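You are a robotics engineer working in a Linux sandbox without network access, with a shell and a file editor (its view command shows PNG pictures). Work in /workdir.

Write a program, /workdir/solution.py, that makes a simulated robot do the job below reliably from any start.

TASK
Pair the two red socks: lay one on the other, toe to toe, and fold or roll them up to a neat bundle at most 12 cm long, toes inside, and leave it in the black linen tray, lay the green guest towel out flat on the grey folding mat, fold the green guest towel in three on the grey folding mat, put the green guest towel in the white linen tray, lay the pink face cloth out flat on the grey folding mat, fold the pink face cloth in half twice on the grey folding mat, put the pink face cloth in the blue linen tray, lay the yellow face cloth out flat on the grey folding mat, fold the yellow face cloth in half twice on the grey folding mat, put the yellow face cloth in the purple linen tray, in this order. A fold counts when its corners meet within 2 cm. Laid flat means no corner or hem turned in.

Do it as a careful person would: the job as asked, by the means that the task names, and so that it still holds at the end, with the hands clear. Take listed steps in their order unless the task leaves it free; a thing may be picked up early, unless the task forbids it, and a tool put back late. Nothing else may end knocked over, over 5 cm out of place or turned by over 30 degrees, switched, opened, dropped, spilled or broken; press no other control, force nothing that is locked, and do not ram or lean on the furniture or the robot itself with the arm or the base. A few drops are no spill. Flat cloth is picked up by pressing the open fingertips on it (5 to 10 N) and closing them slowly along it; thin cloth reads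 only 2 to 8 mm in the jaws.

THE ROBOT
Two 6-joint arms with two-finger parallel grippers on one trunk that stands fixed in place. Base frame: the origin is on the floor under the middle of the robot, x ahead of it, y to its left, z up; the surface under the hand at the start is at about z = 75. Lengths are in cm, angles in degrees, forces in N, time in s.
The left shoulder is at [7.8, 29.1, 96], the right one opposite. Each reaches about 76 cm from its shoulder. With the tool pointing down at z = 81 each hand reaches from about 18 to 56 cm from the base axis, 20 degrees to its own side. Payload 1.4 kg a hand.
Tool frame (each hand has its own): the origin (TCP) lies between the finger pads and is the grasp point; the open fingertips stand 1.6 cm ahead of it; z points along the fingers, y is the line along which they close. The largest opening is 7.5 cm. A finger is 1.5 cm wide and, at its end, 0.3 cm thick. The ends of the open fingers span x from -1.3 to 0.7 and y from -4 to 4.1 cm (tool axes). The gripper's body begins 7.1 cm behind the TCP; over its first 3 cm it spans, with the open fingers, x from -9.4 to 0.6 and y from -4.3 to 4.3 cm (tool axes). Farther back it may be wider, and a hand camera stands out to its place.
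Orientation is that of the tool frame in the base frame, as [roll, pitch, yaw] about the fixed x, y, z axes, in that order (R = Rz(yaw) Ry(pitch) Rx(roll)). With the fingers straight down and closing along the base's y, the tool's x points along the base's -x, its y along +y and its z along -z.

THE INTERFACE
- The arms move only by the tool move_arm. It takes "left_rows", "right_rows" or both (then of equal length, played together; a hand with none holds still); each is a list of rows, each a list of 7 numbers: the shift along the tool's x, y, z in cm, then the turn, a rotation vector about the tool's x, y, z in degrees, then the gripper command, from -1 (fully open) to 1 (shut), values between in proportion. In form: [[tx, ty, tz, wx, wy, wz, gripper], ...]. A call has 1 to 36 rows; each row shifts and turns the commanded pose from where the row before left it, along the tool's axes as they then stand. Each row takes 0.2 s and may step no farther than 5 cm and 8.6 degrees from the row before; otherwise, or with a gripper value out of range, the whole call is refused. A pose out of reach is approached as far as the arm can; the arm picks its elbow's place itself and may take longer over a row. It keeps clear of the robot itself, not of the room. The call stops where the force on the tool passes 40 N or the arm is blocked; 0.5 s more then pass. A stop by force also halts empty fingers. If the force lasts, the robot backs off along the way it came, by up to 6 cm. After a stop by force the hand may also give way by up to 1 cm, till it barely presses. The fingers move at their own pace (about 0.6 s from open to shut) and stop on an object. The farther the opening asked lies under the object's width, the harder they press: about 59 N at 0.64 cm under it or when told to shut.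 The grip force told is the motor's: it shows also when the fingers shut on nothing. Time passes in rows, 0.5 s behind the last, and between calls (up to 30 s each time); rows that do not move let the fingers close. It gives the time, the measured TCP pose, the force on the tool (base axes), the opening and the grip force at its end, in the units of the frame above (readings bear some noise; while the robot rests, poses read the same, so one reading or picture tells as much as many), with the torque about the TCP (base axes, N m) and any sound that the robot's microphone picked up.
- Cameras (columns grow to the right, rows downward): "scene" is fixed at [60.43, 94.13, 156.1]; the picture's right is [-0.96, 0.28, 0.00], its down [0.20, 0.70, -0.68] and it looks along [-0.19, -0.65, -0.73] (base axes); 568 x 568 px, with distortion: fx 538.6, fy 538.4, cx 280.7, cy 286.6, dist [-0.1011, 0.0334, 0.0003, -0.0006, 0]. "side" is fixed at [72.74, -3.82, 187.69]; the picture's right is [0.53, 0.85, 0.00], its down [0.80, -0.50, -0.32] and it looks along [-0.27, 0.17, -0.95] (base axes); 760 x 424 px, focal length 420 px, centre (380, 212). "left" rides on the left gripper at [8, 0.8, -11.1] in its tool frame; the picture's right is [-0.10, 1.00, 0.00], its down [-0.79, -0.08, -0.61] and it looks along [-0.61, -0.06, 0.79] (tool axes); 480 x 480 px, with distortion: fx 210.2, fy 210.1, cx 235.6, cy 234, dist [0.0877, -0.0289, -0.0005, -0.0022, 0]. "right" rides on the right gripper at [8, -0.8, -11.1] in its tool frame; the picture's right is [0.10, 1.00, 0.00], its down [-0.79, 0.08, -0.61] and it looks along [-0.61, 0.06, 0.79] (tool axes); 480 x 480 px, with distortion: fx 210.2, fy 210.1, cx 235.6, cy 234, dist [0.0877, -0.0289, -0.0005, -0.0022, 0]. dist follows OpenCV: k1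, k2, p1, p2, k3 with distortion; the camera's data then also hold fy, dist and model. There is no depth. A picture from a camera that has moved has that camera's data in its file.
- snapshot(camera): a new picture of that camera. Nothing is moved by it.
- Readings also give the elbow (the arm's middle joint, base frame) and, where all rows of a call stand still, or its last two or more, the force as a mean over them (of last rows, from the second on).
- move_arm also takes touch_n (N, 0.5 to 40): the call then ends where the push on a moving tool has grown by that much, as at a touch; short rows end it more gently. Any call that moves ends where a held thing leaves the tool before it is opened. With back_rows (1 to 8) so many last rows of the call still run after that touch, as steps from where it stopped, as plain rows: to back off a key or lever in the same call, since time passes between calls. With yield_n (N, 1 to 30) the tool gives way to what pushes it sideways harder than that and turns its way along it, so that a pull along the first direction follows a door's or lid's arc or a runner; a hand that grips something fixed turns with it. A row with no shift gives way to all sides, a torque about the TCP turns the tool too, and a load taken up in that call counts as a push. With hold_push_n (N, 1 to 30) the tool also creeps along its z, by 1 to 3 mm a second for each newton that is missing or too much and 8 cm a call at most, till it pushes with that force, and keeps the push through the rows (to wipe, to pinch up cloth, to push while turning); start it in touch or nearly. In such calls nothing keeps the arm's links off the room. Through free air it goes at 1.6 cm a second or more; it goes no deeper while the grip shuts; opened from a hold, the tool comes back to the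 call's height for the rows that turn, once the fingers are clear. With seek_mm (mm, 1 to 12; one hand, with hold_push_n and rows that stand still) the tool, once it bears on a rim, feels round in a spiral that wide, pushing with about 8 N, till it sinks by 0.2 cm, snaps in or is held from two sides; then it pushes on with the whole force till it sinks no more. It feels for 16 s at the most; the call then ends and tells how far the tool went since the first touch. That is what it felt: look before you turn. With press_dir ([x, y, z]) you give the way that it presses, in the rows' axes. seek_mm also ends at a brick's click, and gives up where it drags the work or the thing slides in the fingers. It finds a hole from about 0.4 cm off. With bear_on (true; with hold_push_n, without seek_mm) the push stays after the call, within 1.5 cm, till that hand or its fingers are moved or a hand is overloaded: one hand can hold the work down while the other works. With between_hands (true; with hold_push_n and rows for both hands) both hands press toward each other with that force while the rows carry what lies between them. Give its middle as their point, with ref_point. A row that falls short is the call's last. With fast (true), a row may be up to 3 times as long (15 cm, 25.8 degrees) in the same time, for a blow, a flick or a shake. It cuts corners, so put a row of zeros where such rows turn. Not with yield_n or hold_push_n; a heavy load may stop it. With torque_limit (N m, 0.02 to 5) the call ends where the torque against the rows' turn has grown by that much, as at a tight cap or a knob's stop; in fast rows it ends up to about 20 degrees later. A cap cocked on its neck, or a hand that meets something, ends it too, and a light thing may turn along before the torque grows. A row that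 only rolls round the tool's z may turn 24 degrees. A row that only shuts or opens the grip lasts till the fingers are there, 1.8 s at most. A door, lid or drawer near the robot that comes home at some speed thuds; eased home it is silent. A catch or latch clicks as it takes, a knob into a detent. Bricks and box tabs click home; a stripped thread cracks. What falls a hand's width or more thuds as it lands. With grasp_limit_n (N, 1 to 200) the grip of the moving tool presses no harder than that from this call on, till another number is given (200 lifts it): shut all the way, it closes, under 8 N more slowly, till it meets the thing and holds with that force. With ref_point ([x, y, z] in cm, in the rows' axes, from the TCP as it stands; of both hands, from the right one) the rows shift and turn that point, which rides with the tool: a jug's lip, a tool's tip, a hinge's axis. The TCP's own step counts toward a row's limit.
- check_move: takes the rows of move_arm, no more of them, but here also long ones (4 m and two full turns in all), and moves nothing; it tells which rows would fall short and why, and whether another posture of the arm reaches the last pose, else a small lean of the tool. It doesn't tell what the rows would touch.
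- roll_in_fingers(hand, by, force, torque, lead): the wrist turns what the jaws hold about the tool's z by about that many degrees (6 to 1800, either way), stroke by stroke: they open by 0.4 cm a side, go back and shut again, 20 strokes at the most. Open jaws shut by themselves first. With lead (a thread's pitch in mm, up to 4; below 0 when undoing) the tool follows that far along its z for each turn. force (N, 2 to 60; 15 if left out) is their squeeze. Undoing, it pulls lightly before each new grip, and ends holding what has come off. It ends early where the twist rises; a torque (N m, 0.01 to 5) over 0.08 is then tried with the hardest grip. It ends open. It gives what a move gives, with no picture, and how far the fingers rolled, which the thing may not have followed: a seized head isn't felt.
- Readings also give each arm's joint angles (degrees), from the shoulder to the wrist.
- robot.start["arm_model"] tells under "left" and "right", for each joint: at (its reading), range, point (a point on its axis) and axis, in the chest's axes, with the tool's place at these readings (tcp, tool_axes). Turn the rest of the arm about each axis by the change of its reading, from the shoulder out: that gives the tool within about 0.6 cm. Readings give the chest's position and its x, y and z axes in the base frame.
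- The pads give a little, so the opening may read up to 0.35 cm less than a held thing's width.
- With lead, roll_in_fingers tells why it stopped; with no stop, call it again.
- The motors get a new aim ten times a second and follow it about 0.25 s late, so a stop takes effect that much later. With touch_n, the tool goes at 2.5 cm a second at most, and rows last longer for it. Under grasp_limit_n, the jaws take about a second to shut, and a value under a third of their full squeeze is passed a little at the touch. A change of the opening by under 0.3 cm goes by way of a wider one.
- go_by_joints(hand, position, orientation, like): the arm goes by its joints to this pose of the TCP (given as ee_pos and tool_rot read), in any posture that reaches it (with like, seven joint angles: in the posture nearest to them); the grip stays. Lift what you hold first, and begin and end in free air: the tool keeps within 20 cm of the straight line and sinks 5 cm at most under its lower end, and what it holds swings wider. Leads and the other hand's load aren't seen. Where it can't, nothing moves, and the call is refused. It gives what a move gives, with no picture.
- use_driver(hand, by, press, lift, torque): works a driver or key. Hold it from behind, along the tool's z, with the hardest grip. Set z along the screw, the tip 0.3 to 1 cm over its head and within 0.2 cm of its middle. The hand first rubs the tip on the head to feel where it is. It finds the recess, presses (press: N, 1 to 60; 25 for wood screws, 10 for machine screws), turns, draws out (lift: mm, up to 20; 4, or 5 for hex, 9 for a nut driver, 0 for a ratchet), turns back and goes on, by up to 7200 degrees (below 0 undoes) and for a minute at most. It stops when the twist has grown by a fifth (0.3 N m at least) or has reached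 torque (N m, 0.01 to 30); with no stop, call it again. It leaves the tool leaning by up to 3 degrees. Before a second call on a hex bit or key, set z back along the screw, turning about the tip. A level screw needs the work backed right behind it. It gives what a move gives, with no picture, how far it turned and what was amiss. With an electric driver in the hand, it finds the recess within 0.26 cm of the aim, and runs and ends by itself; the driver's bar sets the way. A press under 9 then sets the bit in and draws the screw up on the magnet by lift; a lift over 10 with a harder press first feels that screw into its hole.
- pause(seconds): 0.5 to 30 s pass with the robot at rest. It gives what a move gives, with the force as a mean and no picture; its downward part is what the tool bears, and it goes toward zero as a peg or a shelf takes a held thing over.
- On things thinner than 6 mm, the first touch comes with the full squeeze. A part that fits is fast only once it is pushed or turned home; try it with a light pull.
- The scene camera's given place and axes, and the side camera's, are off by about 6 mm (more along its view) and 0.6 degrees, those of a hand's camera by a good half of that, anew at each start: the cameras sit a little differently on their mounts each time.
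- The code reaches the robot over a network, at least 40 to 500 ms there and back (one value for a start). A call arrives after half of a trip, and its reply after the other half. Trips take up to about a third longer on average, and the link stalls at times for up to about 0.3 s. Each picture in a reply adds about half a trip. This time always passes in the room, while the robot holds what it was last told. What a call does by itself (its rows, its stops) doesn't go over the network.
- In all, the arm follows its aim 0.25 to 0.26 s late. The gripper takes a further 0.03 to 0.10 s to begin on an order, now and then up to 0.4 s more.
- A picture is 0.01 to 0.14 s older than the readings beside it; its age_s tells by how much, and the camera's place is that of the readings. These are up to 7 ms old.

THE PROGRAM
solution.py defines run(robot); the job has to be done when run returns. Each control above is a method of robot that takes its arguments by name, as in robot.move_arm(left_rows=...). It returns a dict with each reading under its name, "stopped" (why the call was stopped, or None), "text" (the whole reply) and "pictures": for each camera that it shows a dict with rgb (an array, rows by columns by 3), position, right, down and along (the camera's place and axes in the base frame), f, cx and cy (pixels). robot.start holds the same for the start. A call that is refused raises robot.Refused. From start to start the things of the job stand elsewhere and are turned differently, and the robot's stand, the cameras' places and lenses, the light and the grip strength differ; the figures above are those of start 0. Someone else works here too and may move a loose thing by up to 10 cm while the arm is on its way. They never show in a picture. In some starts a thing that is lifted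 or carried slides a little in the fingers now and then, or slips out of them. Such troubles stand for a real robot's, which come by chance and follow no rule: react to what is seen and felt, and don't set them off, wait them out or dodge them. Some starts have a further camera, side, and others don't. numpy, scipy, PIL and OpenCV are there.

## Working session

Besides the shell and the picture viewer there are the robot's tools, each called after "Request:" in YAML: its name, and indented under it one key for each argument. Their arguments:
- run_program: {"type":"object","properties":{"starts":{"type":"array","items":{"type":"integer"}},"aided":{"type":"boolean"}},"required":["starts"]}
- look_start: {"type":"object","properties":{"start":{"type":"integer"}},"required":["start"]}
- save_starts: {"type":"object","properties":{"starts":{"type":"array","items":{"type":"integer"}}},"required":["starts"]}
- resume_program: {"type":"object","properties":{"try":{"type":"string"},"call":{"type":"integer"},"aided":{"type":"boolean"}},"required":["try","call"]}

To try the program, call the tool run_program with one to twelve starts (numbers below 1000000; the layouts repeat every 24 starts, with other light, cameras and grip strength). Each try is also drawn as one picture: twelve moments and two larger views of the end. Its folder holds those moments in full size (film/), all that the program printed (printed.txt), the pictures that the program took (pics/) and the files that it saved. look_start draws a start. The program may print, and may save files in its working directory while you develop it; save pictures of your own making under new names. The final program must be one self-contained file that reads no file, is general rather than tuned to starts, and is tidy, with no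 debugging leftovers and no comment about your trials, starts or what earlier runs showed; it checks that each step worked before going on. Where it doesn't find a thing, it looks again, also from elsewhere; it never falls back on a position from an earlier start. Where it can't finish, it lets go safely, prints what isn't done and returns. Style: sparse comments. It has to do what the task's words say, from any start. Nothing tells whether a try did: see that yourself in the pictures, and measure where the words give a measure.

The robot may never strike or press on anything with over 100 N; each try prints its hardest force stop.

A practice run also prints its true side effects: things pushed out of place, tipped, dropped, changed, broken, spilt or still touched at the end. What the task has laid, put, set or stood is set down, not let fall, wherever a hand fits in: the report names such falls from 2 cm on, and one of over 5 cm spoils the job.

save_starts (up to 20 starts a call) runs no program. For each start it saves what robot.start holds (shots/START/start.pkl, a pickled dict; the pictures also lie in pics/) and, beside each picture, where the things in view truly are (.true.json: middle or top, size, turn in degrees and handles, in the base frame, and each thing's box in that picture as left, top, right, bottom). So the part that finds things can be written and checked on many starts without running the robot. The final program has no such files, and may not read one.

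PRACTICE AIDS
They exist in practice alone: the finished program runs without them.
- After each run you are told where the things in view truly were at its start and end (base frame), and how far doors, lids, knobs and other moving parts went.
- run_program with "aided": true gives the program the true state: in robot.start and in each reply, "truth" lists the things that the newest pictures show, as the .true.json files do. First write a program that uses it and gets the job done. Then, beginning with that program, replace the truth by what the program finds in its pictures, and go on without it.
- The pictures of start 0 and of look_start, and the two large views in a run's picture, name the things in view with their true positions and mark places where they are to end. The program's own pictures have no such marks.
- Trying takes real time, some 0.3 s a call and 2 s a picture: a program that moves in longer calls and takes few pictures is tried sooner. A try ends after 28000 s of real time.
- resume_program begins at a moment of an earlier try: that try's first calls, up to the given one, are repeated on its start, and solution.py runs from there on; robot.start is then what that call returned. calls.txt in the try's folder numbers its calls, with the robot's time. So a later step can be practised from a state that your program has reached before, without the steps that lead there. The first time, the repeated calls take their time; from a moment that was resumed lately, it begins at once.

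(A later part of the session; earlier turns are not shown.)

View /workdir/view/a.png

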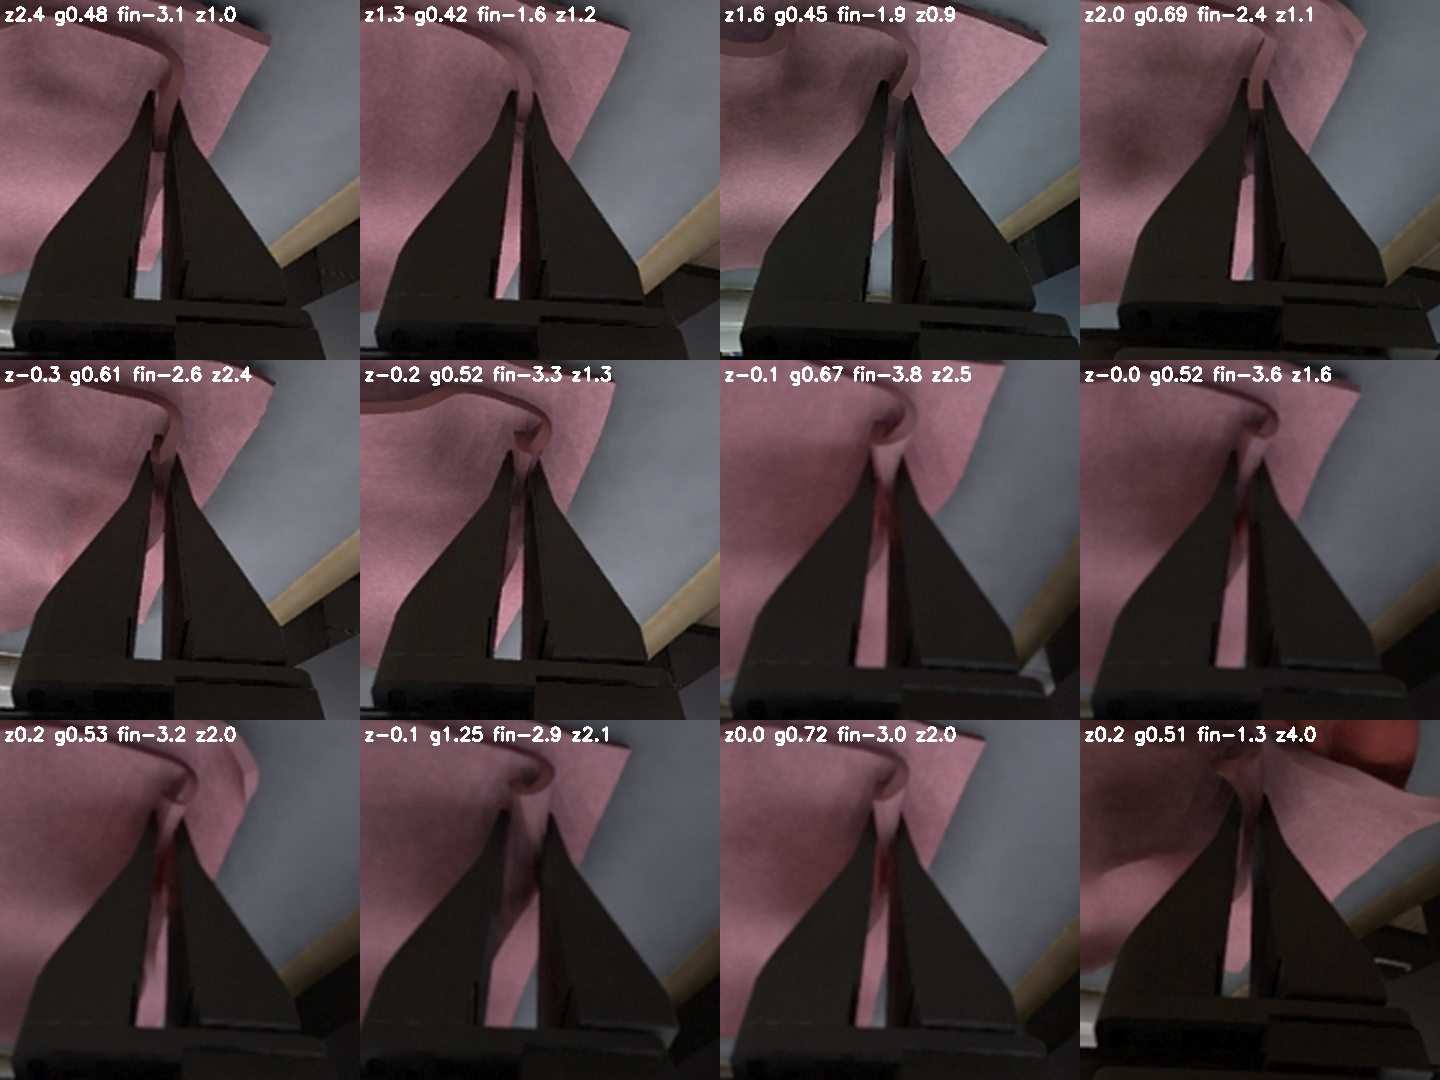

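```bash
cd /workdir; wc -l src/*.py; cat mk.sh; cat src/a_base.py src/b_view.py src/c_world.py
```

```text
   159 src/a_base.py
   123 src/b_view.py
   109 src/c_world.py
   251 src/d_rig.py
   143 src/dev.py
   227 src/e_see.py
   295 src/f_hands.py
   181 src/g_cloth.py
   257 src/h_fold.py
   164 src/i_socks.py
    19 src/j_job.py
    19 src/x_base.py
    11 src/x_dev.py
    70 src/x_e1.py
   100 src/x_e2.py
    31 src/x_map.py
    30 src/x_map2.py
    83 src/x_prim.py
    19 src/x_res.py
     1 src/x_states.py
    10 src/x_t.py
  2302 total
#!/bin/bash
/workdir/build.sh a_base b_view c_world d_rig e_see f_hands g_cloth h_fold i_socks j_job dev ${1:-x_dev}
import functools
import itertools
import math
import re

import cv2
import numpy as np
from scipy import ndimage, spatial
from scipy.spatial.transform import Rotation

HANDS = ("left", "right")
SIDE = {"left": 1.0, "right": -1.0}
UP = np.array([0.0, 0.0, 1.0])
OPEN, SHUT = -1.0, 1.0


class Failed(Exception):
    """The job can't be finished."""


class Upset(Exception):
    """The piece didn't come out as it should and has to be begun again."""


# ---------------------------------------------------------------- geometry

def vec(*a):
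    return np.array(a, float)


def norm(v):
    return float(np.linalg.norm(v))


def unit(v):
    return np.asarray(v, float) / (norm(v) + 1e-12)


def at(xy, z):
    return vec(xy[0], xy[1], z)


def perp(v):
    return vec(-v[1], v[0])


def heading(v):
    return math.degrees(math.atan2(v[1], v[0]))


def toward(deg):
    return vec(math.cos(math.radians(deg)), math.sin(math.radians(deg)))


def wrap(deg, period=360.0):
    return (deg + period / 2) % period - period / 2


def rot(rotvec_deg):
    return cv2.Rodrigues(np.radians(np.asarray(rotvec_deg, float)))[0]


def rotvec(R):
    return np.degrees(Rotation.from_matrix(R).as_rotvec())


def tool_frame(yaw, lean=0.0):
    """Fingers down, camera looking along `yaw`; `lean` swings the fingers that way."""
    angles = np.stack(np.broadcast_arrays(yaw, -np.asarray(lean)), -1)
    return Rotation.from_euler("ZY", angles, degrees=True).as_matrix() * [-1, 1, -1]


def tipped(way, deg):
    """The turn that swings fingers that point down by `deg` toward the level direction `way`."""
    return Rotation.from_rotvec(raised(np.asarray(way)[..., ::-1] * [deg, -deg], 0.0), degrees=True).as_matrix()


def raised(pts, z):
    pts = np.asarray(pts, float)
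    return np.concatenate([pts[..., :2], np.full(pts.shape[:-1] + (1,), z)], -1)


def rectangle(centre, yaw, size):
    u, v = toward(yaw) * size[0] / 2, toward(yaw + 90) * size[1] / 2
    return np.array([u + v, v - u, -u - v, u - v]) + centre


# ---------------------------------------------------------------- arm

SHOULDER_Z, UPPER, FORE, WRIST, FINGER, CRANK, TIP = 96.0, 26.4, (24.5, 6.0), 7.4, 16.63, 4.4, 1.6
LIMITS = np.array([[-145, 170], [-85, 115], [31, 172], [-85, 85], [5, 175], [-114, 114]], float)
PLATE = vec(15.4, 41.5, 85.5)  # how far the robot's base plate reaches in x, y and z

# the hand as balls in tool axes: place, radius toward the robot's body, radius toward the other arm, lowest height
HAND_BALLS = np.array([(x, s * y, *rest) for x, y, *rest in (
    (0, 2.5, 0.5, 2.7, 1.7, 70), (-1, 3.5, -4, 4.0, 2.0, 77.3),
    (-1.8, 3.5, -8.6, 3.3, 1.7, 79.5), (-7, 3.5, -8.6, 4.7, 1.7, 79.5)) for s in (1, -1)]
    + [(-4.4, 0, -13, 4.2, 3.5, 81), (3, 0, -12, 2.4, 2.0, 79.5), (8, 0, -11.5, 2.9, 2.2, 79.7)])
LINK_RADII = (5.0, 4.8, 5.9, 3.8, 4.0, 5.0, 7.2, 5.2, 5.8, 4.8)
OUTER_RADII, RADII = np.r_[HAND_BALLS[:, 3], LINK_RADII], np.r_[HAND_BALLS[:, 4], LINK_RADII]


def arm_base(hand):
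    return vec(6.0, 30.0 * SIDE[hand])


def forward(hand, q):
    """TCP, tool axes and the centres of the arm's balls, for one set of joint angles or many."""
    s, j = SIDE[hand], np.radians(q).T[..., None]
    az, lift, pitch = -s * j[0], j[1] + j[2] - math.pi / 2, j[1] + j[2] + j[3] - math.pi / 2
    out = np.concatenate([np.cos(az), np.sin(az), 0 * az], -1)
    shoulder = at(arm_base(hand), SHOULDER_Z) + 2 * out
    elbow = shoulder + UPPER * (np.sin(j[1]) * out + np.cos(j[1]) * UP)
    wrist = elbow + np.cos(lift) * (FORE[0] * out + FORE[1] * UP) + np.sin(lift) * (FORE[1] * out - FORE[0] * UP)
    centre = wrist + WRIST * (np.cos(pitch) * out - np.sin(pitch) * UP)
    R = (Rotation.from_euler("ZYZ", np.concatenate([az, pitch, s * (j[4] - math.pi / 2)], -1))
         * Rotation.from_euler("XY", np.concatenate([-s * j[5], 0 * az + math.pi / 2], -1))).as_matrix()
    p = centre + R @ vec(CRANK, 0, FINGER)
    links = ([centre, centre + 4.5 * (np.sin(pitch) * out + np.cos(pitch) * UP)]
             + [wrist + t * (elbow - wrist) for t in (0, 0.25, 0.5, 0.75, 1)]
             + [shoulder + t * (elbow - shoulder) for t in (0.75, 0.25, 0.5)])
    return p, R, np.concatenate([p[..., None, :] + HAND_BALLS[:, :3] @ R.swapaxes(-1, -2), np.stack(links, -2)], -2)


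def inverse(hand, p, R):
    """Joint angles with the elbow up, for one pose or many; beyond the arm's length the elbow overstretches."""
    s, fore = SIDE[hand], math.hypot(*FORE)
    (yx, yy, yz), (zx, zy, zz) = R[..., 1].T, R[..., 2].T
    cx, cy, cz = (p - FINGER * R[..., 2] - CRANK * R[..., 0] - at(arm_base(hand), SHOULDER_Z)).T
    az = np.arctan2(cy, cx)
    ca, sa = np.cos(az), np.sin(az)
    pitch, swing = np.arctan2(-zz, zx * ca + zy * sa), np.arcsin(0.999999 * (zy * ca - zx * sa))
    cp, sp = np.cos(pitch), np.sin(pitch)
    r, h = np.hypot(cx, cy) - 2.0 - WRIST * cp, cz + WRIST * sp
    far = np.hypot(r, h)
    d = np.minimum(np.maximum(far, 2.0), UPPER + fore - 1e-3)
    q2 = np.arctan2(r, h) - np.arccos((UPPER ** 2 + d * d - fore ** 2) / (2 * UPPER * d))
    q3 = np.arccos((d * d - UPPER ** 2 - fore ** 2) / (2 * UPPER * fore)) + math.atan2(FORE[1], FORE[0])
    out = yx * ca + yy * sa
    roll = np.arctan2(out * sp + yz * cp, (yy * ca - yx * sa) * np.cos(swing) - (out * cp - yz * sp) * np.sin(swing))
    return np.degrees([-s * az, q2, q3 - 0.1 * (far - d), pitch - q2 - q3 + math.pi / 2,
                       math.pi / 2 + s * swing, -s * roll]).T


def body_gap(hand, pts):
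    """Room left between the hand and the robot's plate, its mast or the upper arm."""
    own = pts[:, :len(HAND_BALLS)]
    over = np.abs(own) - PLATE
    gaps = [np.linalg.norm(np.maximum(over, 0), axis=-1) + np.minimum(over.max(-1), 0),
            np.linalg.norm(own[..., :2], axis=-1) - 5.0,
            np.linalg.norm(own - pts[:, -1:], axis=-1) - 4.5,
            np.linalg.norm(own - at(arm_base(hand), SHOULDER_Z - 2), axis=-1) - 6.0]
    return (np.min(gaps, 0) - HAND_BALLS[:, 3]).min(1)


def arm_gaps(a, b):
    """Room between the arms, for every pose of one with every pose of the other."""
    d = spatial.distance.cdist(a.reshape(-1, 3), b.reshape(-1, 3)).reshape(len(a), len(RADII), len(b), len(RADII))
    return ((d - RADII[:, None, None]).min(1) - RADII).min(-1)
# ---------------------------------------------------------------- pictures

TABLE_Z, MAT_Z, RIM_Z = 75.0, 75.3, 78.0
MAT_SIZE = (34.0, 43.0)

# log(R/G), log(B/G) against the grey of the mat
TINTS = {"grey": (0.0, 0.0), "wood": (0.17, -0.30), "red": (0.85, -0.10), "green": (-0.36, -0.30),
         "pink": (0.43, 0.05), "yellow": (0.17, -0.76), "blue": (-0.28, 0.27), "purple": (0.21, 0.43)}
TINT_NAMES = list(TINTS)
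TINT_TABLE = np.array(list(TINTS.values()), np.float32)
CLOTH_COLOURS = ("red", "green", "pink", "yellow")
# how well a log brightness, taken against the mat's, suits each kind of grey
GREYS = {"black": ((-0.45, -0.1), (1, -1)), "white": ((-1.0, -0.4, 0.0, 0.4), (-1, 0, 0.3, 1)),
         "grey": ((-0.7, -0.4, 0.25, 0.5), (-0.6, 1, 1, -0.6))}

# outlines of the two open fingers about their tips, in the left camera's picture
FINGER_OUTLINES = (((-23.6, 33.6), (-7.6, 10.8), (0, 0), (3.6, 4.8), (5, 17), (4.8, 40)),
                   ((-0.8, 37.6), (-2.8, 7.6), (0, 0), (7.2, 7.6), (17, 23.6), (33, 36)))
FINGERTIPS = np.array([[0.75, -3.92, 1.6], [0.75, 3.92, 1.6]])


def sample(img, uv, outside=0.0):
    uv = np.asarray(uv, np.float32)
    flat = uv if uv.ndim == 3 else uv.reshape(1, -1, 2)
    out = cv2.remap(img, flat, None, cv2.INTER_LINEAR, borderValue=(outside,) * 4)
    return out.reshape(uv.shape[:-1] + img.shape[2:])


def nearest_tint(ch):
    d = ((ch[..., None, :2] - TINT_TABLE) ** 2).sum(-1)
    return d.argmin(-1), np.sqrt(d.min(-1))


class View:
    """A picture with its camera; R's columns are the picture's right, down and along."""

    def __init__(self, name, pic):
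        self.name, self.rgb = name, np.ascontiguousarray(pic["rgb"])
        self.pos = np.array(pic["position"], float)
        u, _, vt = np.linalg.svd(np.array([pic["right"], pic["down"], pic["along"]], float).T)
        self.R = u @ vt
        self.K = np.array([[pic["f"], 0, pic["cx"]], [0, pic.get("fy", pic["f"]), pic["cy"]], [0, 0, 1]], float)
        self.dist = np.array(pic.get("dist", np.zeros(5)), float)
        a = np.log(cv2.GaussianBlur(self.rgb.astype(np.float32), (0, 0), 0.7) + 4)
        self.ch = np.dstack([a[..., 0] - a[..., 1], a[..., 2] - a[..., 1], a[..., 1]])
        self.free = np.ones(self.rgb.shape[:2], np.float32)

    def project(self, pts):
        c = (np.asarray(pts, float) - self.pos) @ self.R
        depth = np.maximum(c[..., 2], 1e-3)
        x, y = c[..., 0] / depth, c[..., 1] / depth
        r2 = x * x + y * y
        k1, k2, p1, p2, k3 = self.dist
        f = 1 + r2 * (k1 + r2 * (k2 + r2 * k3))
        u = self.K[0, 0] * (x * f + 2 * p1 * x * y + p2 * (r2 + 2 * x * x)) + self.K[0, 2]
        v = self.K[1, 1] * (y * f + p1 * (r2 + 2 * y * y) + 2 * p2 * x * y) + self.K[1, 2]
        return np.where((r2 < 2.6)[..., None], np.stack([u, v], -1), -1e4)

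    def ideal(self, uv):
        n = cv2.undistortPoints(np.asarray(uv, float).reshape(-1, 1, 2), self.K, self.dist).reshape(-1, 2)
        return np.c_[n, np.ones(len(n))]

    def on_plane(self, uv, z):
        d = self.ideal(uv) @ self.R.T
        return self.pos + d * ((z - self.pos[2]) / np.minimum(d[:, 2], -1e-3))[:, None]

    def balance(self, cast, places, first=False):
        """Takes colour cast and exposure out, judged by the mat and the wood around it; returns them."""
        uv = self.project(places)
        s = sample(self.ch, uv)[sample(self.free, uv) > 0.99]
        s = s[s[:, 2] > 3.5]
        if first and len(s):
            shifts = np.mgrid[-0.3:0.31:0.03, -0.45:0.46:0.03].reshape(2, -1).T
            shares = [(spatial.distance.cdist(cast[:2] + shifts + tint, s[:, :2]) < 0.06).mean(1) for tint in TINT_TABLE[:2]]
            cast = cast + at(shifts[(np.sqrt(shares).sum(0) - 0.5 * np.linalg.norm(shifts, axis=1)).argmax()], 0)
        for reach in (0.2, 0.12, 0.08):
            kind, off = nearest_tint(s - cast)
            good = (kind < 2) & (off < reach)
            if good.sum() > 30:
                cast = np.median(s[good] - np.c_[TINT_TABLE[kind[good]], 0.15 * kind[good]], 0)
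        self.ch -= cast
        return cast

    def fingertips(self, guesses):
        """Where the open fingers' tips stand in a hand's picture."""
        img, found = np.log(cv2.GaussianBlur(self.rgb.astype(np.float32), (0, 0), 0.7) + 8), []
        outlines = np.array(FINGER_OUTLINES, float)
        if self.name == "right":
            outlines = outlines[::-1, ::-1] * [-1, 1]
        shifts = np.mgrid[-14:14.1:0.5, -12:12.1:0.5].reshape(2, -1).T
        for guess, outline in zip(guesses, outlines):
            score = np.zeros(len(shifts))
            for a, b in zip(outline, outline[1:]):
                out = -perp(unit(b - a)) * 1.8
                pts = guess + shifts[:, None] + np.linspace(a, b, 6)[1:-1]
                step = np.linalg.norm(sample(img, pts + out) - sample(img, pts - out), axis=-1)
                score += np.minimum(step, 0.9).sum(1)
            found.append(guess + shifts[score.argmax()])
        return np.array(found)

    def mat_edges(self, corners, reach):
        """Rows (side, ideal ray) where grey turns to wood within `reach` pixels of the mat's outline."""
        found, steps = [], np.arange(-reach - 6, reach + 7.0)
        for k in range(4):
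            a, b = corners[k], corners[(k + 1) % 4]
            pts, along = np.linspace(a, b, 34)[2:-2], unit(b - a)
            uv = self.project(pts)
            t = self.project(pts + 0.1 * along) - uv
            n = np.c_[-t[:, 1], t[:, 0]] / (np.linalg.norm(t, axis=1)[:, None] + 1e-9)
            n *= np.sign(((self.project(pts - 0.1 * at(perp(along), 0)) - uv) * n).sum(1))[:, None]
            grid = uv[:, None] + steps[None, :, None] * n[:, None]
            s, free = sample(self.ch, grid), sample(self.free, grid) > 0.99
            w, off = (s[..., 0] * 0.17 - s[..., 1] * 0.3) / 0.119, np.abs(s[..., 0] * 0.3 + s[..., 1] * 0.17) / 0.345
            grey = free & (np.abs(w) < 0.4) & (off < 0.08) & (np.abs(s[..., 2] + 0.15) < 0.7)
            wood = free & (w > 0.55) & (w < 1.6) & (off < 0.1) & (s[..., 2] > -1.0)
            hit = (w[:, 6:-6] < 0.5) & (w[:, 7:-5] >= 0.5) & wood[:, 8:-4] & wood[:, 9:-3]
            for j in range(5):
                hit &= grey[:, j:j - 12]
            for i in np.flatnonzero(hit.any(1)):
                j = 6 + min(np.flatnonzero(hit[i]), key=lambda j: abs(steps[j + 6]))
                found.append([k, *(uv[i] + n[i] * (steps[j] + (0.5 - w[i, j]) / (w[i, j + 1] - w[i, j])))])
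        found = np.array(found).reshape(-1, 3)
        return np.c_[found[:, 0], self.ideal(found[:, 1:])] if len(found) else np.zeros((0, 4))
# ---------------------------------------------------------------- calibration

PLAIN_CAST = vec(0.0, 0.0, 4.4)


class World:
    """Running estimate of the mat's place and of how joints and cameras differ from their readings."""

    SLOT = {"left": 3, "right": 18, "scene": 33, "side": 39}

    def __init__(self):
        arm = [1, 1, 1, 3, 2.5, 2.5] + [0.8, 1.2, 0.8] + [0.3] * 3 + [0.35] * 3
        fixed = [0.6] * 3 + [0.5] * 3
        self.x = np.zeros(45)
        self.info = np.diag(1 / np.array([4, 4, 4] + arm * 2 + fixed * 2, float) ** 2)
        self.cast, self.fixed = {}, set()

    def mat(self, x=None, shrink=0.0):
        x = self.x if x is None else x
        return rectangle(x[:2], x[2], np.array(MAT_SIZE) - 2 * shrink)

    def bias(self, hand, q, x=None):
        x = (self.x if x is None else x)[self.SLOT[hand]:]
        j = np.radians(q).T
        a, b, c = j[1], j[1] + j[2] - math.radians(104), j[1] + j[2] + j[3] - math.pi / 2
        load = [0.8 * np.sin(a) + 0.5 * np.cos(b) - 0.6, np.cos(b) + 0.3 * np.cos(c) - 0.9, np.cos(c)]
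        d = np.zeros_like(q) + x[:6]
        d[..., 1:4] += x[6:9] * np.array(load).T
        return d

    def true_pose(self, hand, read, x=None):
        q = inverse(hand, *read)
        return forward(hand, q + self.bias(hand, q, x))[:2]

    def read_joints(self, hand, p, R):
        q = inverse(hand, p, R)
        return q - self.bias(hand, q - self.bias(hand, q))

    def camera(self, name, given, read, x):
        """True place and axes of a camera; x may end in six numbers for this picture's own error."""
        i = self.SLOT[name]
        if name not in HANDS:
            return given[0] + x[i:i + 3], rot(x[i + 3:i + 6]) @ given[1]
        p, R = self.true_pose(name, read, x)
        if len(x) > 45:
            p, R = p + x[45:48], rot(x[48:51]) @ R
        return (p + R @ (read[1].T @ (given[0] - read[0]) + x[i + 9:i + 12]),
                R @ rot(x[i + 12:i + 15]) @ read[1].T @ given[1])

    def place(self, view, read=None, tips=False, own=True):
        """Puts the picture's camera where it truly is, and learns from it."""
        name, given = view.name, (view.pos, view.R)
        view.pos, view.R = self.camera(name, given, read, self.x)
        spread = (np.mgrid[-16:32:1.5, -30:30:1.5].reshape(2, -1).T @ rot([0, 0, self.x[2]])[:2, :2].T) + self.x[:2]
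        first = name not in self.cast
        self.cast[name] = view.balance(self.cast.get(name, self.cast.get("scene", PLAIN_CAST)), raised(spread, MAT_Z), first)
        if name in self.fixed:
            return view
        seen = None
        if tips:
            guess = (FINGERTIPS @ read[1].T + read[0] - given[0]) @ given[1] @ view.R.T + view.pos
            seen = view.ideal(view.fingertips(view.project(guess)))[:, :2]
        own_info = np.diag(1 / np.array([0.25] * 3 + [0.45] * 3) ** 2)
        prior, x0 = np.block([[self.info, np.zeros((45, 6))], [np.zeros((6, 45)), own_info]]), np.r_[self.x, np.zeros(6)]
        i = self.SLOT[name]
        used = [0, 1, 2] + (list(range(i, i + 15)) + list(range(45, 51)) if name in HANDS else list(range(i, i + 6)))
        f, x = view.K[0, 0], x0.copy()

        def misfit(x, edges):
            pos, R = self.camera(name, given, read, x)
            c = raised(self.mat(x), MAT_Z) - pos
            n = (np.cross(c, np.roll(c, -1, 0)) @ R)[edges[:, 0].astype(int)]
            r = f * (n * edges[:, 1:]).sum(1) / np.linalg.norm(n[:, :2], axis=1) / 1.5
            if seen is None:
                return r
            mount = x[i + 9:i + 15]
            c = (FINGERTIPS - read[1].T @ (given[0] - read[0]) - mount[:3]) @ rot(mount[3:]) @ read[1].T @ given[1]
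            return np.r_[r, f * (c[:, :2] / c[:, 2:] - seen).ravel() / 1.2]

        H = prior
        for reach, scales in ((38 if first else 14, (20, 6, 2)), (5, (1, 1))):
            edges = view.mat_edges(raised(self.mat(x), MAT_Z), reach)
            if len(edges) < 8:
                break
            for scale in scales:
                r = misfit(x, edges)
                J = np.zeros((len(r), 51))
                for k in used:
                    J[:, k] = (misfit(x + 1e-3 * np.eye(51)[k], edges) - r) / 1e-3
                w = 1 / (1 + (r / scale) ** 2)
                H = prior + J.T @ (J * w[:, None])
                x = x - np.linalg.solve(H, J.T @ (w * r) + prior @ (x - x0))
            view.pos, view.R = self.camera(name, given, read, x)
        view.edges = np.bincount(edges[:, 0].astype(int), minlength=4)
        self.x = x[:45]
        self.info = H[:45, :45] - H[:45, 45:] @ np.linalg.solve(H[45:, 45:], H[45:, :45])
        view.pos, view.R = self.camera(name, given, read, x if own else self.x)
        if name not in HANDS and (view.edges > 6).sum() >= 3:
            self.fixed.add(name)
        return view

    def find_mat(self, views):
        """First guess at the mat: the grey rectangle that has wood around it."""
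        for view in views:
            view.balance(PLAIN_CAST, raised(np.mgrid[20:70:2, -45:45:2].reshape(2, -1).T, MAT_Z), True)
        patch = Patch(views, "grey", vec(40, 0), 70, MAT_Z, 0.5)
        score, place, yaw = patch.fit_rectangle(MAT_SIZE, range(-20, 21, 2), 0.4)
        self.x[:3] = *place, yaw
        return score
```

```bash
cd /workdir; cat src/d_rig.py
```

```text
# ---------------------------------------------------------------- motion

CRUISE_Z = 85.0
BLOCKED = 10.0  # plans that cost this much can't be carried out

# tilts (about x and y) and spins (about z) by which a carrying hand may depart from the axes wished for
OFFSETS = np.array(sorted(((x, y, spin) for x in range(-72, 73, 8) for y in range(-72, 73, 8) if math.hypot(x, y) < 73
                           for spin in (0, 15, -15, 30, -30, 50, -50, 75, -75)), key=norm), float)
OFFSET_TURNS = (Rotation.from_rotvec(OFFSETS * [1, 1, 0], degrees=True)
                * Rotation.from_rotvec(OFFSETS * [0, 0, 1], degrees=True)).as_matrix()


def between(a, b, t):
    return a[0] + t * (b[0] - a[0]), a[1] @ rot(t * rotvec(a[1].T @ b[1]))


def other(hand):
    return HANDS[1 - HANDS.index(hand)]


def jaws(opening):
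    return 1 - 2 * min(opening, 7.5) / 7.5


def tip_pose(tip, R):
    return tip - TIP * R[..., 2], R


def parked(hand):
    yaw = 55 * SIDE[hand]
    return at(arm_base(hand) + 22 * toward(yaw), 97), tool_frame(yaw)


class Rig:
    """Moves the hands and takes pictures, all in true poses."""

    def __init__(self, robot):
        self.robot, self.now, self.world = robot, robot.start, World()
        self.command = {h: self.reading(h) for h in HANDS}
        self.grip = {h: jaws(self.gap(h)) for h in HANDS}

    def reading(self, hand):
        R = Rotation.from_euler("xyz", self.now[hand + "_tool_rot"], degrees=True).as_matrix()
        return np.array(self.now[hand + "_ee_pos"], float), R

    def pose(self, hand):
        return self.world.true_pose(hand, self.reading(hand))

    def tip(self, hand):
        p, R = self.pose(hand)
        return p + TIP * R[:, 2]

    def aim(self, hand):
        return self.world.true_pose(hand, self.command[hand])

    def gap(self, hand):
        return self.now[hand + "_finger_gap"]

    def force(self, hand):
        return np.array(self.now.get(hand + "_mean force", self.now[hand + "_contact_force"]), float)

    def mask_arms(self, view):
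        for h in HANDS:
            p, R = self.reading(h)
            if h == view.name:
                view.free[310:, 60:440] = 0
                for s in (-1, 1):
                    y = self.gap(h) / 2
                    finger = [(1.3, y - 0.5, 1.9), (1.3, y + 0.9, 1.9), (1.0, y + 2.9, -5.5), (1.0, y - 0.5, -7),
                              (-5, y - 0.6, -7), (-1.5, y - 0.6, 1.6)]
                    uv = view.project(p + (np.array(finger) * [1, s, 1]) @ R.T)
                    cv2.fillConvexPoly(view.free, cv2.convexHull(uv[uv[:, 0] > -1e3].astype(np.int32)), 0.0)
                continue
            pts = forward(h, inverse(h, *self.pose(h)))[2]
            for uv, depth, r in zip(view.project(pts), (pts - view.pos) @ view.R[:, 2], OUTER_RADII + 0.7):
                if depth > r and uv[0] > -1e3:
                    cv2.circle(view.free, (int(uv[0]), int(uv[1])), int(view.K[0, 0] * r / depth) + 2, 0.0, -1)
        return view

    def view_of(self, name, pic, **options):
        view = self.mask_arms(View(name, pic))
        return self.world.place(view, self.reading(name) if name in HANDS else None, **options)

    def look(self, name, **options):
        return self.view_of(name, self.robot.snapshot(camera=name)["pictures"][name], **options)

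    # planning

    def room(self, hand, p, R):
        """For many poses: the room left to joint limits, robot and table, and the arm's balls."""
        q = self.world.read_joints(hand, p, R)
        pts = forward(hand, q)[2]
        slack = np.minimum(q - LIMITS[:, 0], LIMITS[:, 1] - q).min(1)
        height = (p[:, 2:] + R[:, 2] @ HAND_BALLS[:, :3].T - HAND_BALLS[:, 5]).min(1)
        return np.min([slack / 4, body_gap(hand, pts) - 1.2, height], 0), pts

    def choose(self, wishes, rise=0.0):
        """wishes: hand -> (fingertip, axes to choose from, their costs). Returns the cost and each hand's choice."""
        ranked = []
        for h, (tip, Rs, cost) in wishes.items():
            room, pts = self.room(h, *tip_pose(tip, Rs))
            if rise:
                room = np.minimum(room, self.room(h, *tip_pose(tip + rise * UP, Rs))[0])
            cost = cost + (room < 0) * (BLOCKED - 5 * room) + 0.3 * np.clip(1.5 - room, 0, 1.5)
            order = np.argsort(cost)[:120]
            ranked.append((order, cost[order], pts[order]))
        if len(ranked) == 1:
            return ranked[0][1][0], {h: ranked[0][0][0] for h in wishes}
        (ia, ca, a), (ib, cb, b) = ranked
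        if arm_gaps(a[:1], b[:1]) > 3.5:
            return ca[0] + cb[0], dict(zip(wishes, (ia[0], ib[0])))
        gap = arm_gaps(a, b)
        total = ca[:, None] + cb + 0.6 * np.maximum(3.5 - gap, 0) + (gap < 1.2) * BLOCKED
        i, j = np.unravel_index(total.argmin(), total.shape)
        return total[i, j], dict(zip(wishes, (ia[i], ib[j])))

    def route(self, paths, square=False):
        """paths: hand -> list of (fingertip, axes wished for). Returns the worst cost and poses within reach.
        With `square` the hand rather not turns in a way that would make flat cloth hang askew."""
        poses, last, worst = {h: [] for h in paths}, {}, 0.0
        for stops in zip(*paths.values()):
            for count in (60, len(OFFSETS)):
                offsets, wishes = OFFSETS[:count], {}
                for h, (tip, R) in zip(paths, stops):
                    cost = ((offsets / [40, 40, 45]) ** 2 + ((offsets - last.get(h, offsets)) / 40) ** 2).sum(1)
                    cost += square * ((offsets[:, :2] @ R[:2, 1]) ** 2 + offsets[:, 2] ** 2) / 12 ** 2
                    wishes[h] = (tip, OFFSET_TURNS[:count] @ R, cost)
                cost, chosen = self.choose(wishes)
                if cost < 0.5:
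                    break
            worst = max(worst, cost)
            for h, i in chosen.items():
                last[h] = 0.7 * OFFSETS[i]
                poses[h].append(tip_pose(wishes[h][0], wishes[h][1][i]))
        return worst, poses

    def swing(self, starts, goals):
        """Poses along the joints' straight way, kept high in between, and the least room on it."""
        t, poses, pts, room = np.linspace(0, 1, 13)[:, None], {}, [], 9.0
        for h in HANDS:
            a, b = starts[h], goals.get(h, starts[h])
            q = (1 - t) * inverse(h, *a) + t * inverse(h, *b)
            q[1:-1] = np.clip(q[1:-1], *LIMITS.T)
            p, R, _ = forward(h, q)
            ramps = [end[0][2] + 1.5 * np.linalg.norm(p[:, :2] - end[0][:2], axis=1) for end in (a, b)]
            p[:, 2] = np.maximum(p[:, 2], np.minimum(np.minimum(*ramps), CRUISE_Z + TIP))
            left, balls = self.room(h, p, R)
            pts.append(balls)
            if h in goals:
                poses[h], room = list(zip(p, R))[1:], min(room, left[1:-1].min() - min(left[0], left[-1], 0) + 0.4)
        gap = np.diag(arm_gaps(*pts))
        needed = np.minimum(np.minimum(gap[0] + 4 * t[:, 0], gap[-1] + 4 - 4 * t[:, 0]), 4.3)
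        return poses, min(room, (gap - needed)[1:-1].min() + 0.5)

    # moving

    def play(self, tracks, onward=0, **options):
        """tracks: hand -> list of (position, axes, grip), one a row. Returns why it ended early, or None.
        Up to `onward` times it goes on past a row that falls short or the loss of what a hand held."""
        count, first = max(len(t) for t in tracks.values()), 0
        while first < count:
            rows = {}
            for h, track in tracks.items():
                p, R = self.command[h]
                rows[h + "_rows"] = []
                for i in range(first, min(first + 36, count)):
                    *pose, g = track[min(i, len(track) - 1)]
                    p2, R2, _ = forward(h, self.world.read_joints(h, *pose))
                    shift, turn = R.T @ (p2 - p), rotvec(R.T @ R2)
                    share = 1 / max(1.0, norm(shift) / 4.95, norm(turn) / 8.5)
                    shift, turn = shift * share * (norm(shift) > 0.02), turn * share * (norm(turn) > 0.05)
                    rows[h + "_rows"].append([float(v) for v in (*shift, *turn, g)])
                    p, R = p + R @ shift, R @ rot(turn)
                self.command[h], self.grip[h] = (p, R), g
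            self.now = self.robot.move_arm(**rows, **options)
            why = self.now["stopped"] or next((s for s in self.now["text"].split("\n") if "out of reach" in s), None)
            if not why:
                first += 36
                continue
            for h in tracks:
                self.command[h] = self.reading(h)
            row = re.search(r"row (\d+)", why)
            if not (onward and row and ("out of reach" in why or "left the tool" in why)):
                return why
            first, onward = first + max(1, int(row.group(1))), onward - 1
        return None

    def go(self, poses, step, grip=None, ease=False, **options):
        """Straight through each hand's list of poses, at `step` cm a row at most; the hands pass theirs together."""
        ways = {h: [self.aim(h)] + p for h, p in poses.items()}
        legs = np.max([[max(norm(b[0] - a[0]) / step, norm(rotvec(a[1].T @ b[1])) / 7.8,
                            np.abs(wrap(inverse(h, *b) - inverse(h, *a)))[:3].max() / 8, 1e-3)
                        for a, b in zip(way, way[1:])] for h, way in ways.items()], 0)
        clock = np.r_[0, np.cumsum(legs)]
        marks = np.linspace(0, clock[-1], math.ceil(clock[-1]) + 1)[1:]
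        if ease:
            marks = np.r_[marks[:-1], clock[-1] - marks[0] * vec(0.35, 0, 0)]
        stops = np.interp(marks, clock, np.arange(len(clock)) * (1 - 1e-9))
        return self.play({h: [(*between(way[int(s)], way[int(s) + 1], s % 1), self.grip[h] if grip is None else grip)
                              for s in stops] for h, way in ways.items()}, **options)

    def carry(self, paths, step=3.5, square=False, **options):
        """paths: hand -> list of (fingertip, axes wished for)."""
        why = self.go(self.route(paths, square)[1], step, onward=4, **options)
        if why and "as much as was asked" not in why:
            raise Upset(why)

    def plan_travel(self, goals):
        """The least room on the best way to the goals, and its legs; the hands move together or in turn."""
        here, aside = {h: self.aim(h) for h in HANDS}, {h: parked(h) for h in HANDS}
        goals = {**aside, **goals}
        plans = [[goals]] + [[{h: goals[h]}, goals] for h in HANDS] + [[{h: aside[h]}, goals] for h in HANDS]
        best = (-1e9, None)
        for plan in plans + [[aside, goals]] + [[{h: aside[h]}, aside, {h: goals[h]}, goals] for h in HANDS]:
            state, legs = dict(here), []
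            for leg in plan:
                leg = {h: g for h, g in leg.items() if norm(g[0] - state[h][0]) + norm(g[1] - state[h][1]) > 0.05
                       and not (g is aside[h] and norm(g[0] - state[h][0]) < 3)}
                if leg:
                    legs.append(self.swing(state, leg))
                    state.update(leg)
            room = min((leg[1] for leg in legs), default=0.0)
            if room > best[0]:
                best = (room, [leg[0] for leg in legs])
            if room >= 0:
                break
        return best

    def part_arms(self):
        """Steps each hand away from the other arm. False if they are well apart already."""
        steps = np.array(list(itertools.product((0, -6, 6), (0, -6, 6), (0, 6))))
        for turn, h in enumerate(HANDS * 2):
            (p, R), (q, S) = self.aim(h), self.aim(other(h))
            room, pts = self.room(h, p + steps, np.array([R] * len(steps)))
            gaps = arm_gaps(pts, self.room(other(h), q[None], S[None])[1])[:, 0]
            if gaps[0] > 10:
                return turn > 0
            self.robot.say("part", h, gaps[0])  #DEV
            self.go({h: [(p + steps[(gaps + 5 * np.minimum(room, 0)).argmax()], R)]}, 3.0)
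        return True

    def travel(self, goals):
        """Takes empty hands to their goals; a hand without one stands aside. Returns why they didn't get there, or None."""
        for attempt in range(4):
            room, legs = self.plan_travel(goals)
            if room < -0.5 and attempt < 2 and self.part_arms():
                continue
            why = next(filter(None, (self.go(poses, 4.4, OPEN, ease=True, onward=3) for poses in legs)), None)
            if not (why and "other arm" in why and self.part_arms()):
                break
        return why
```

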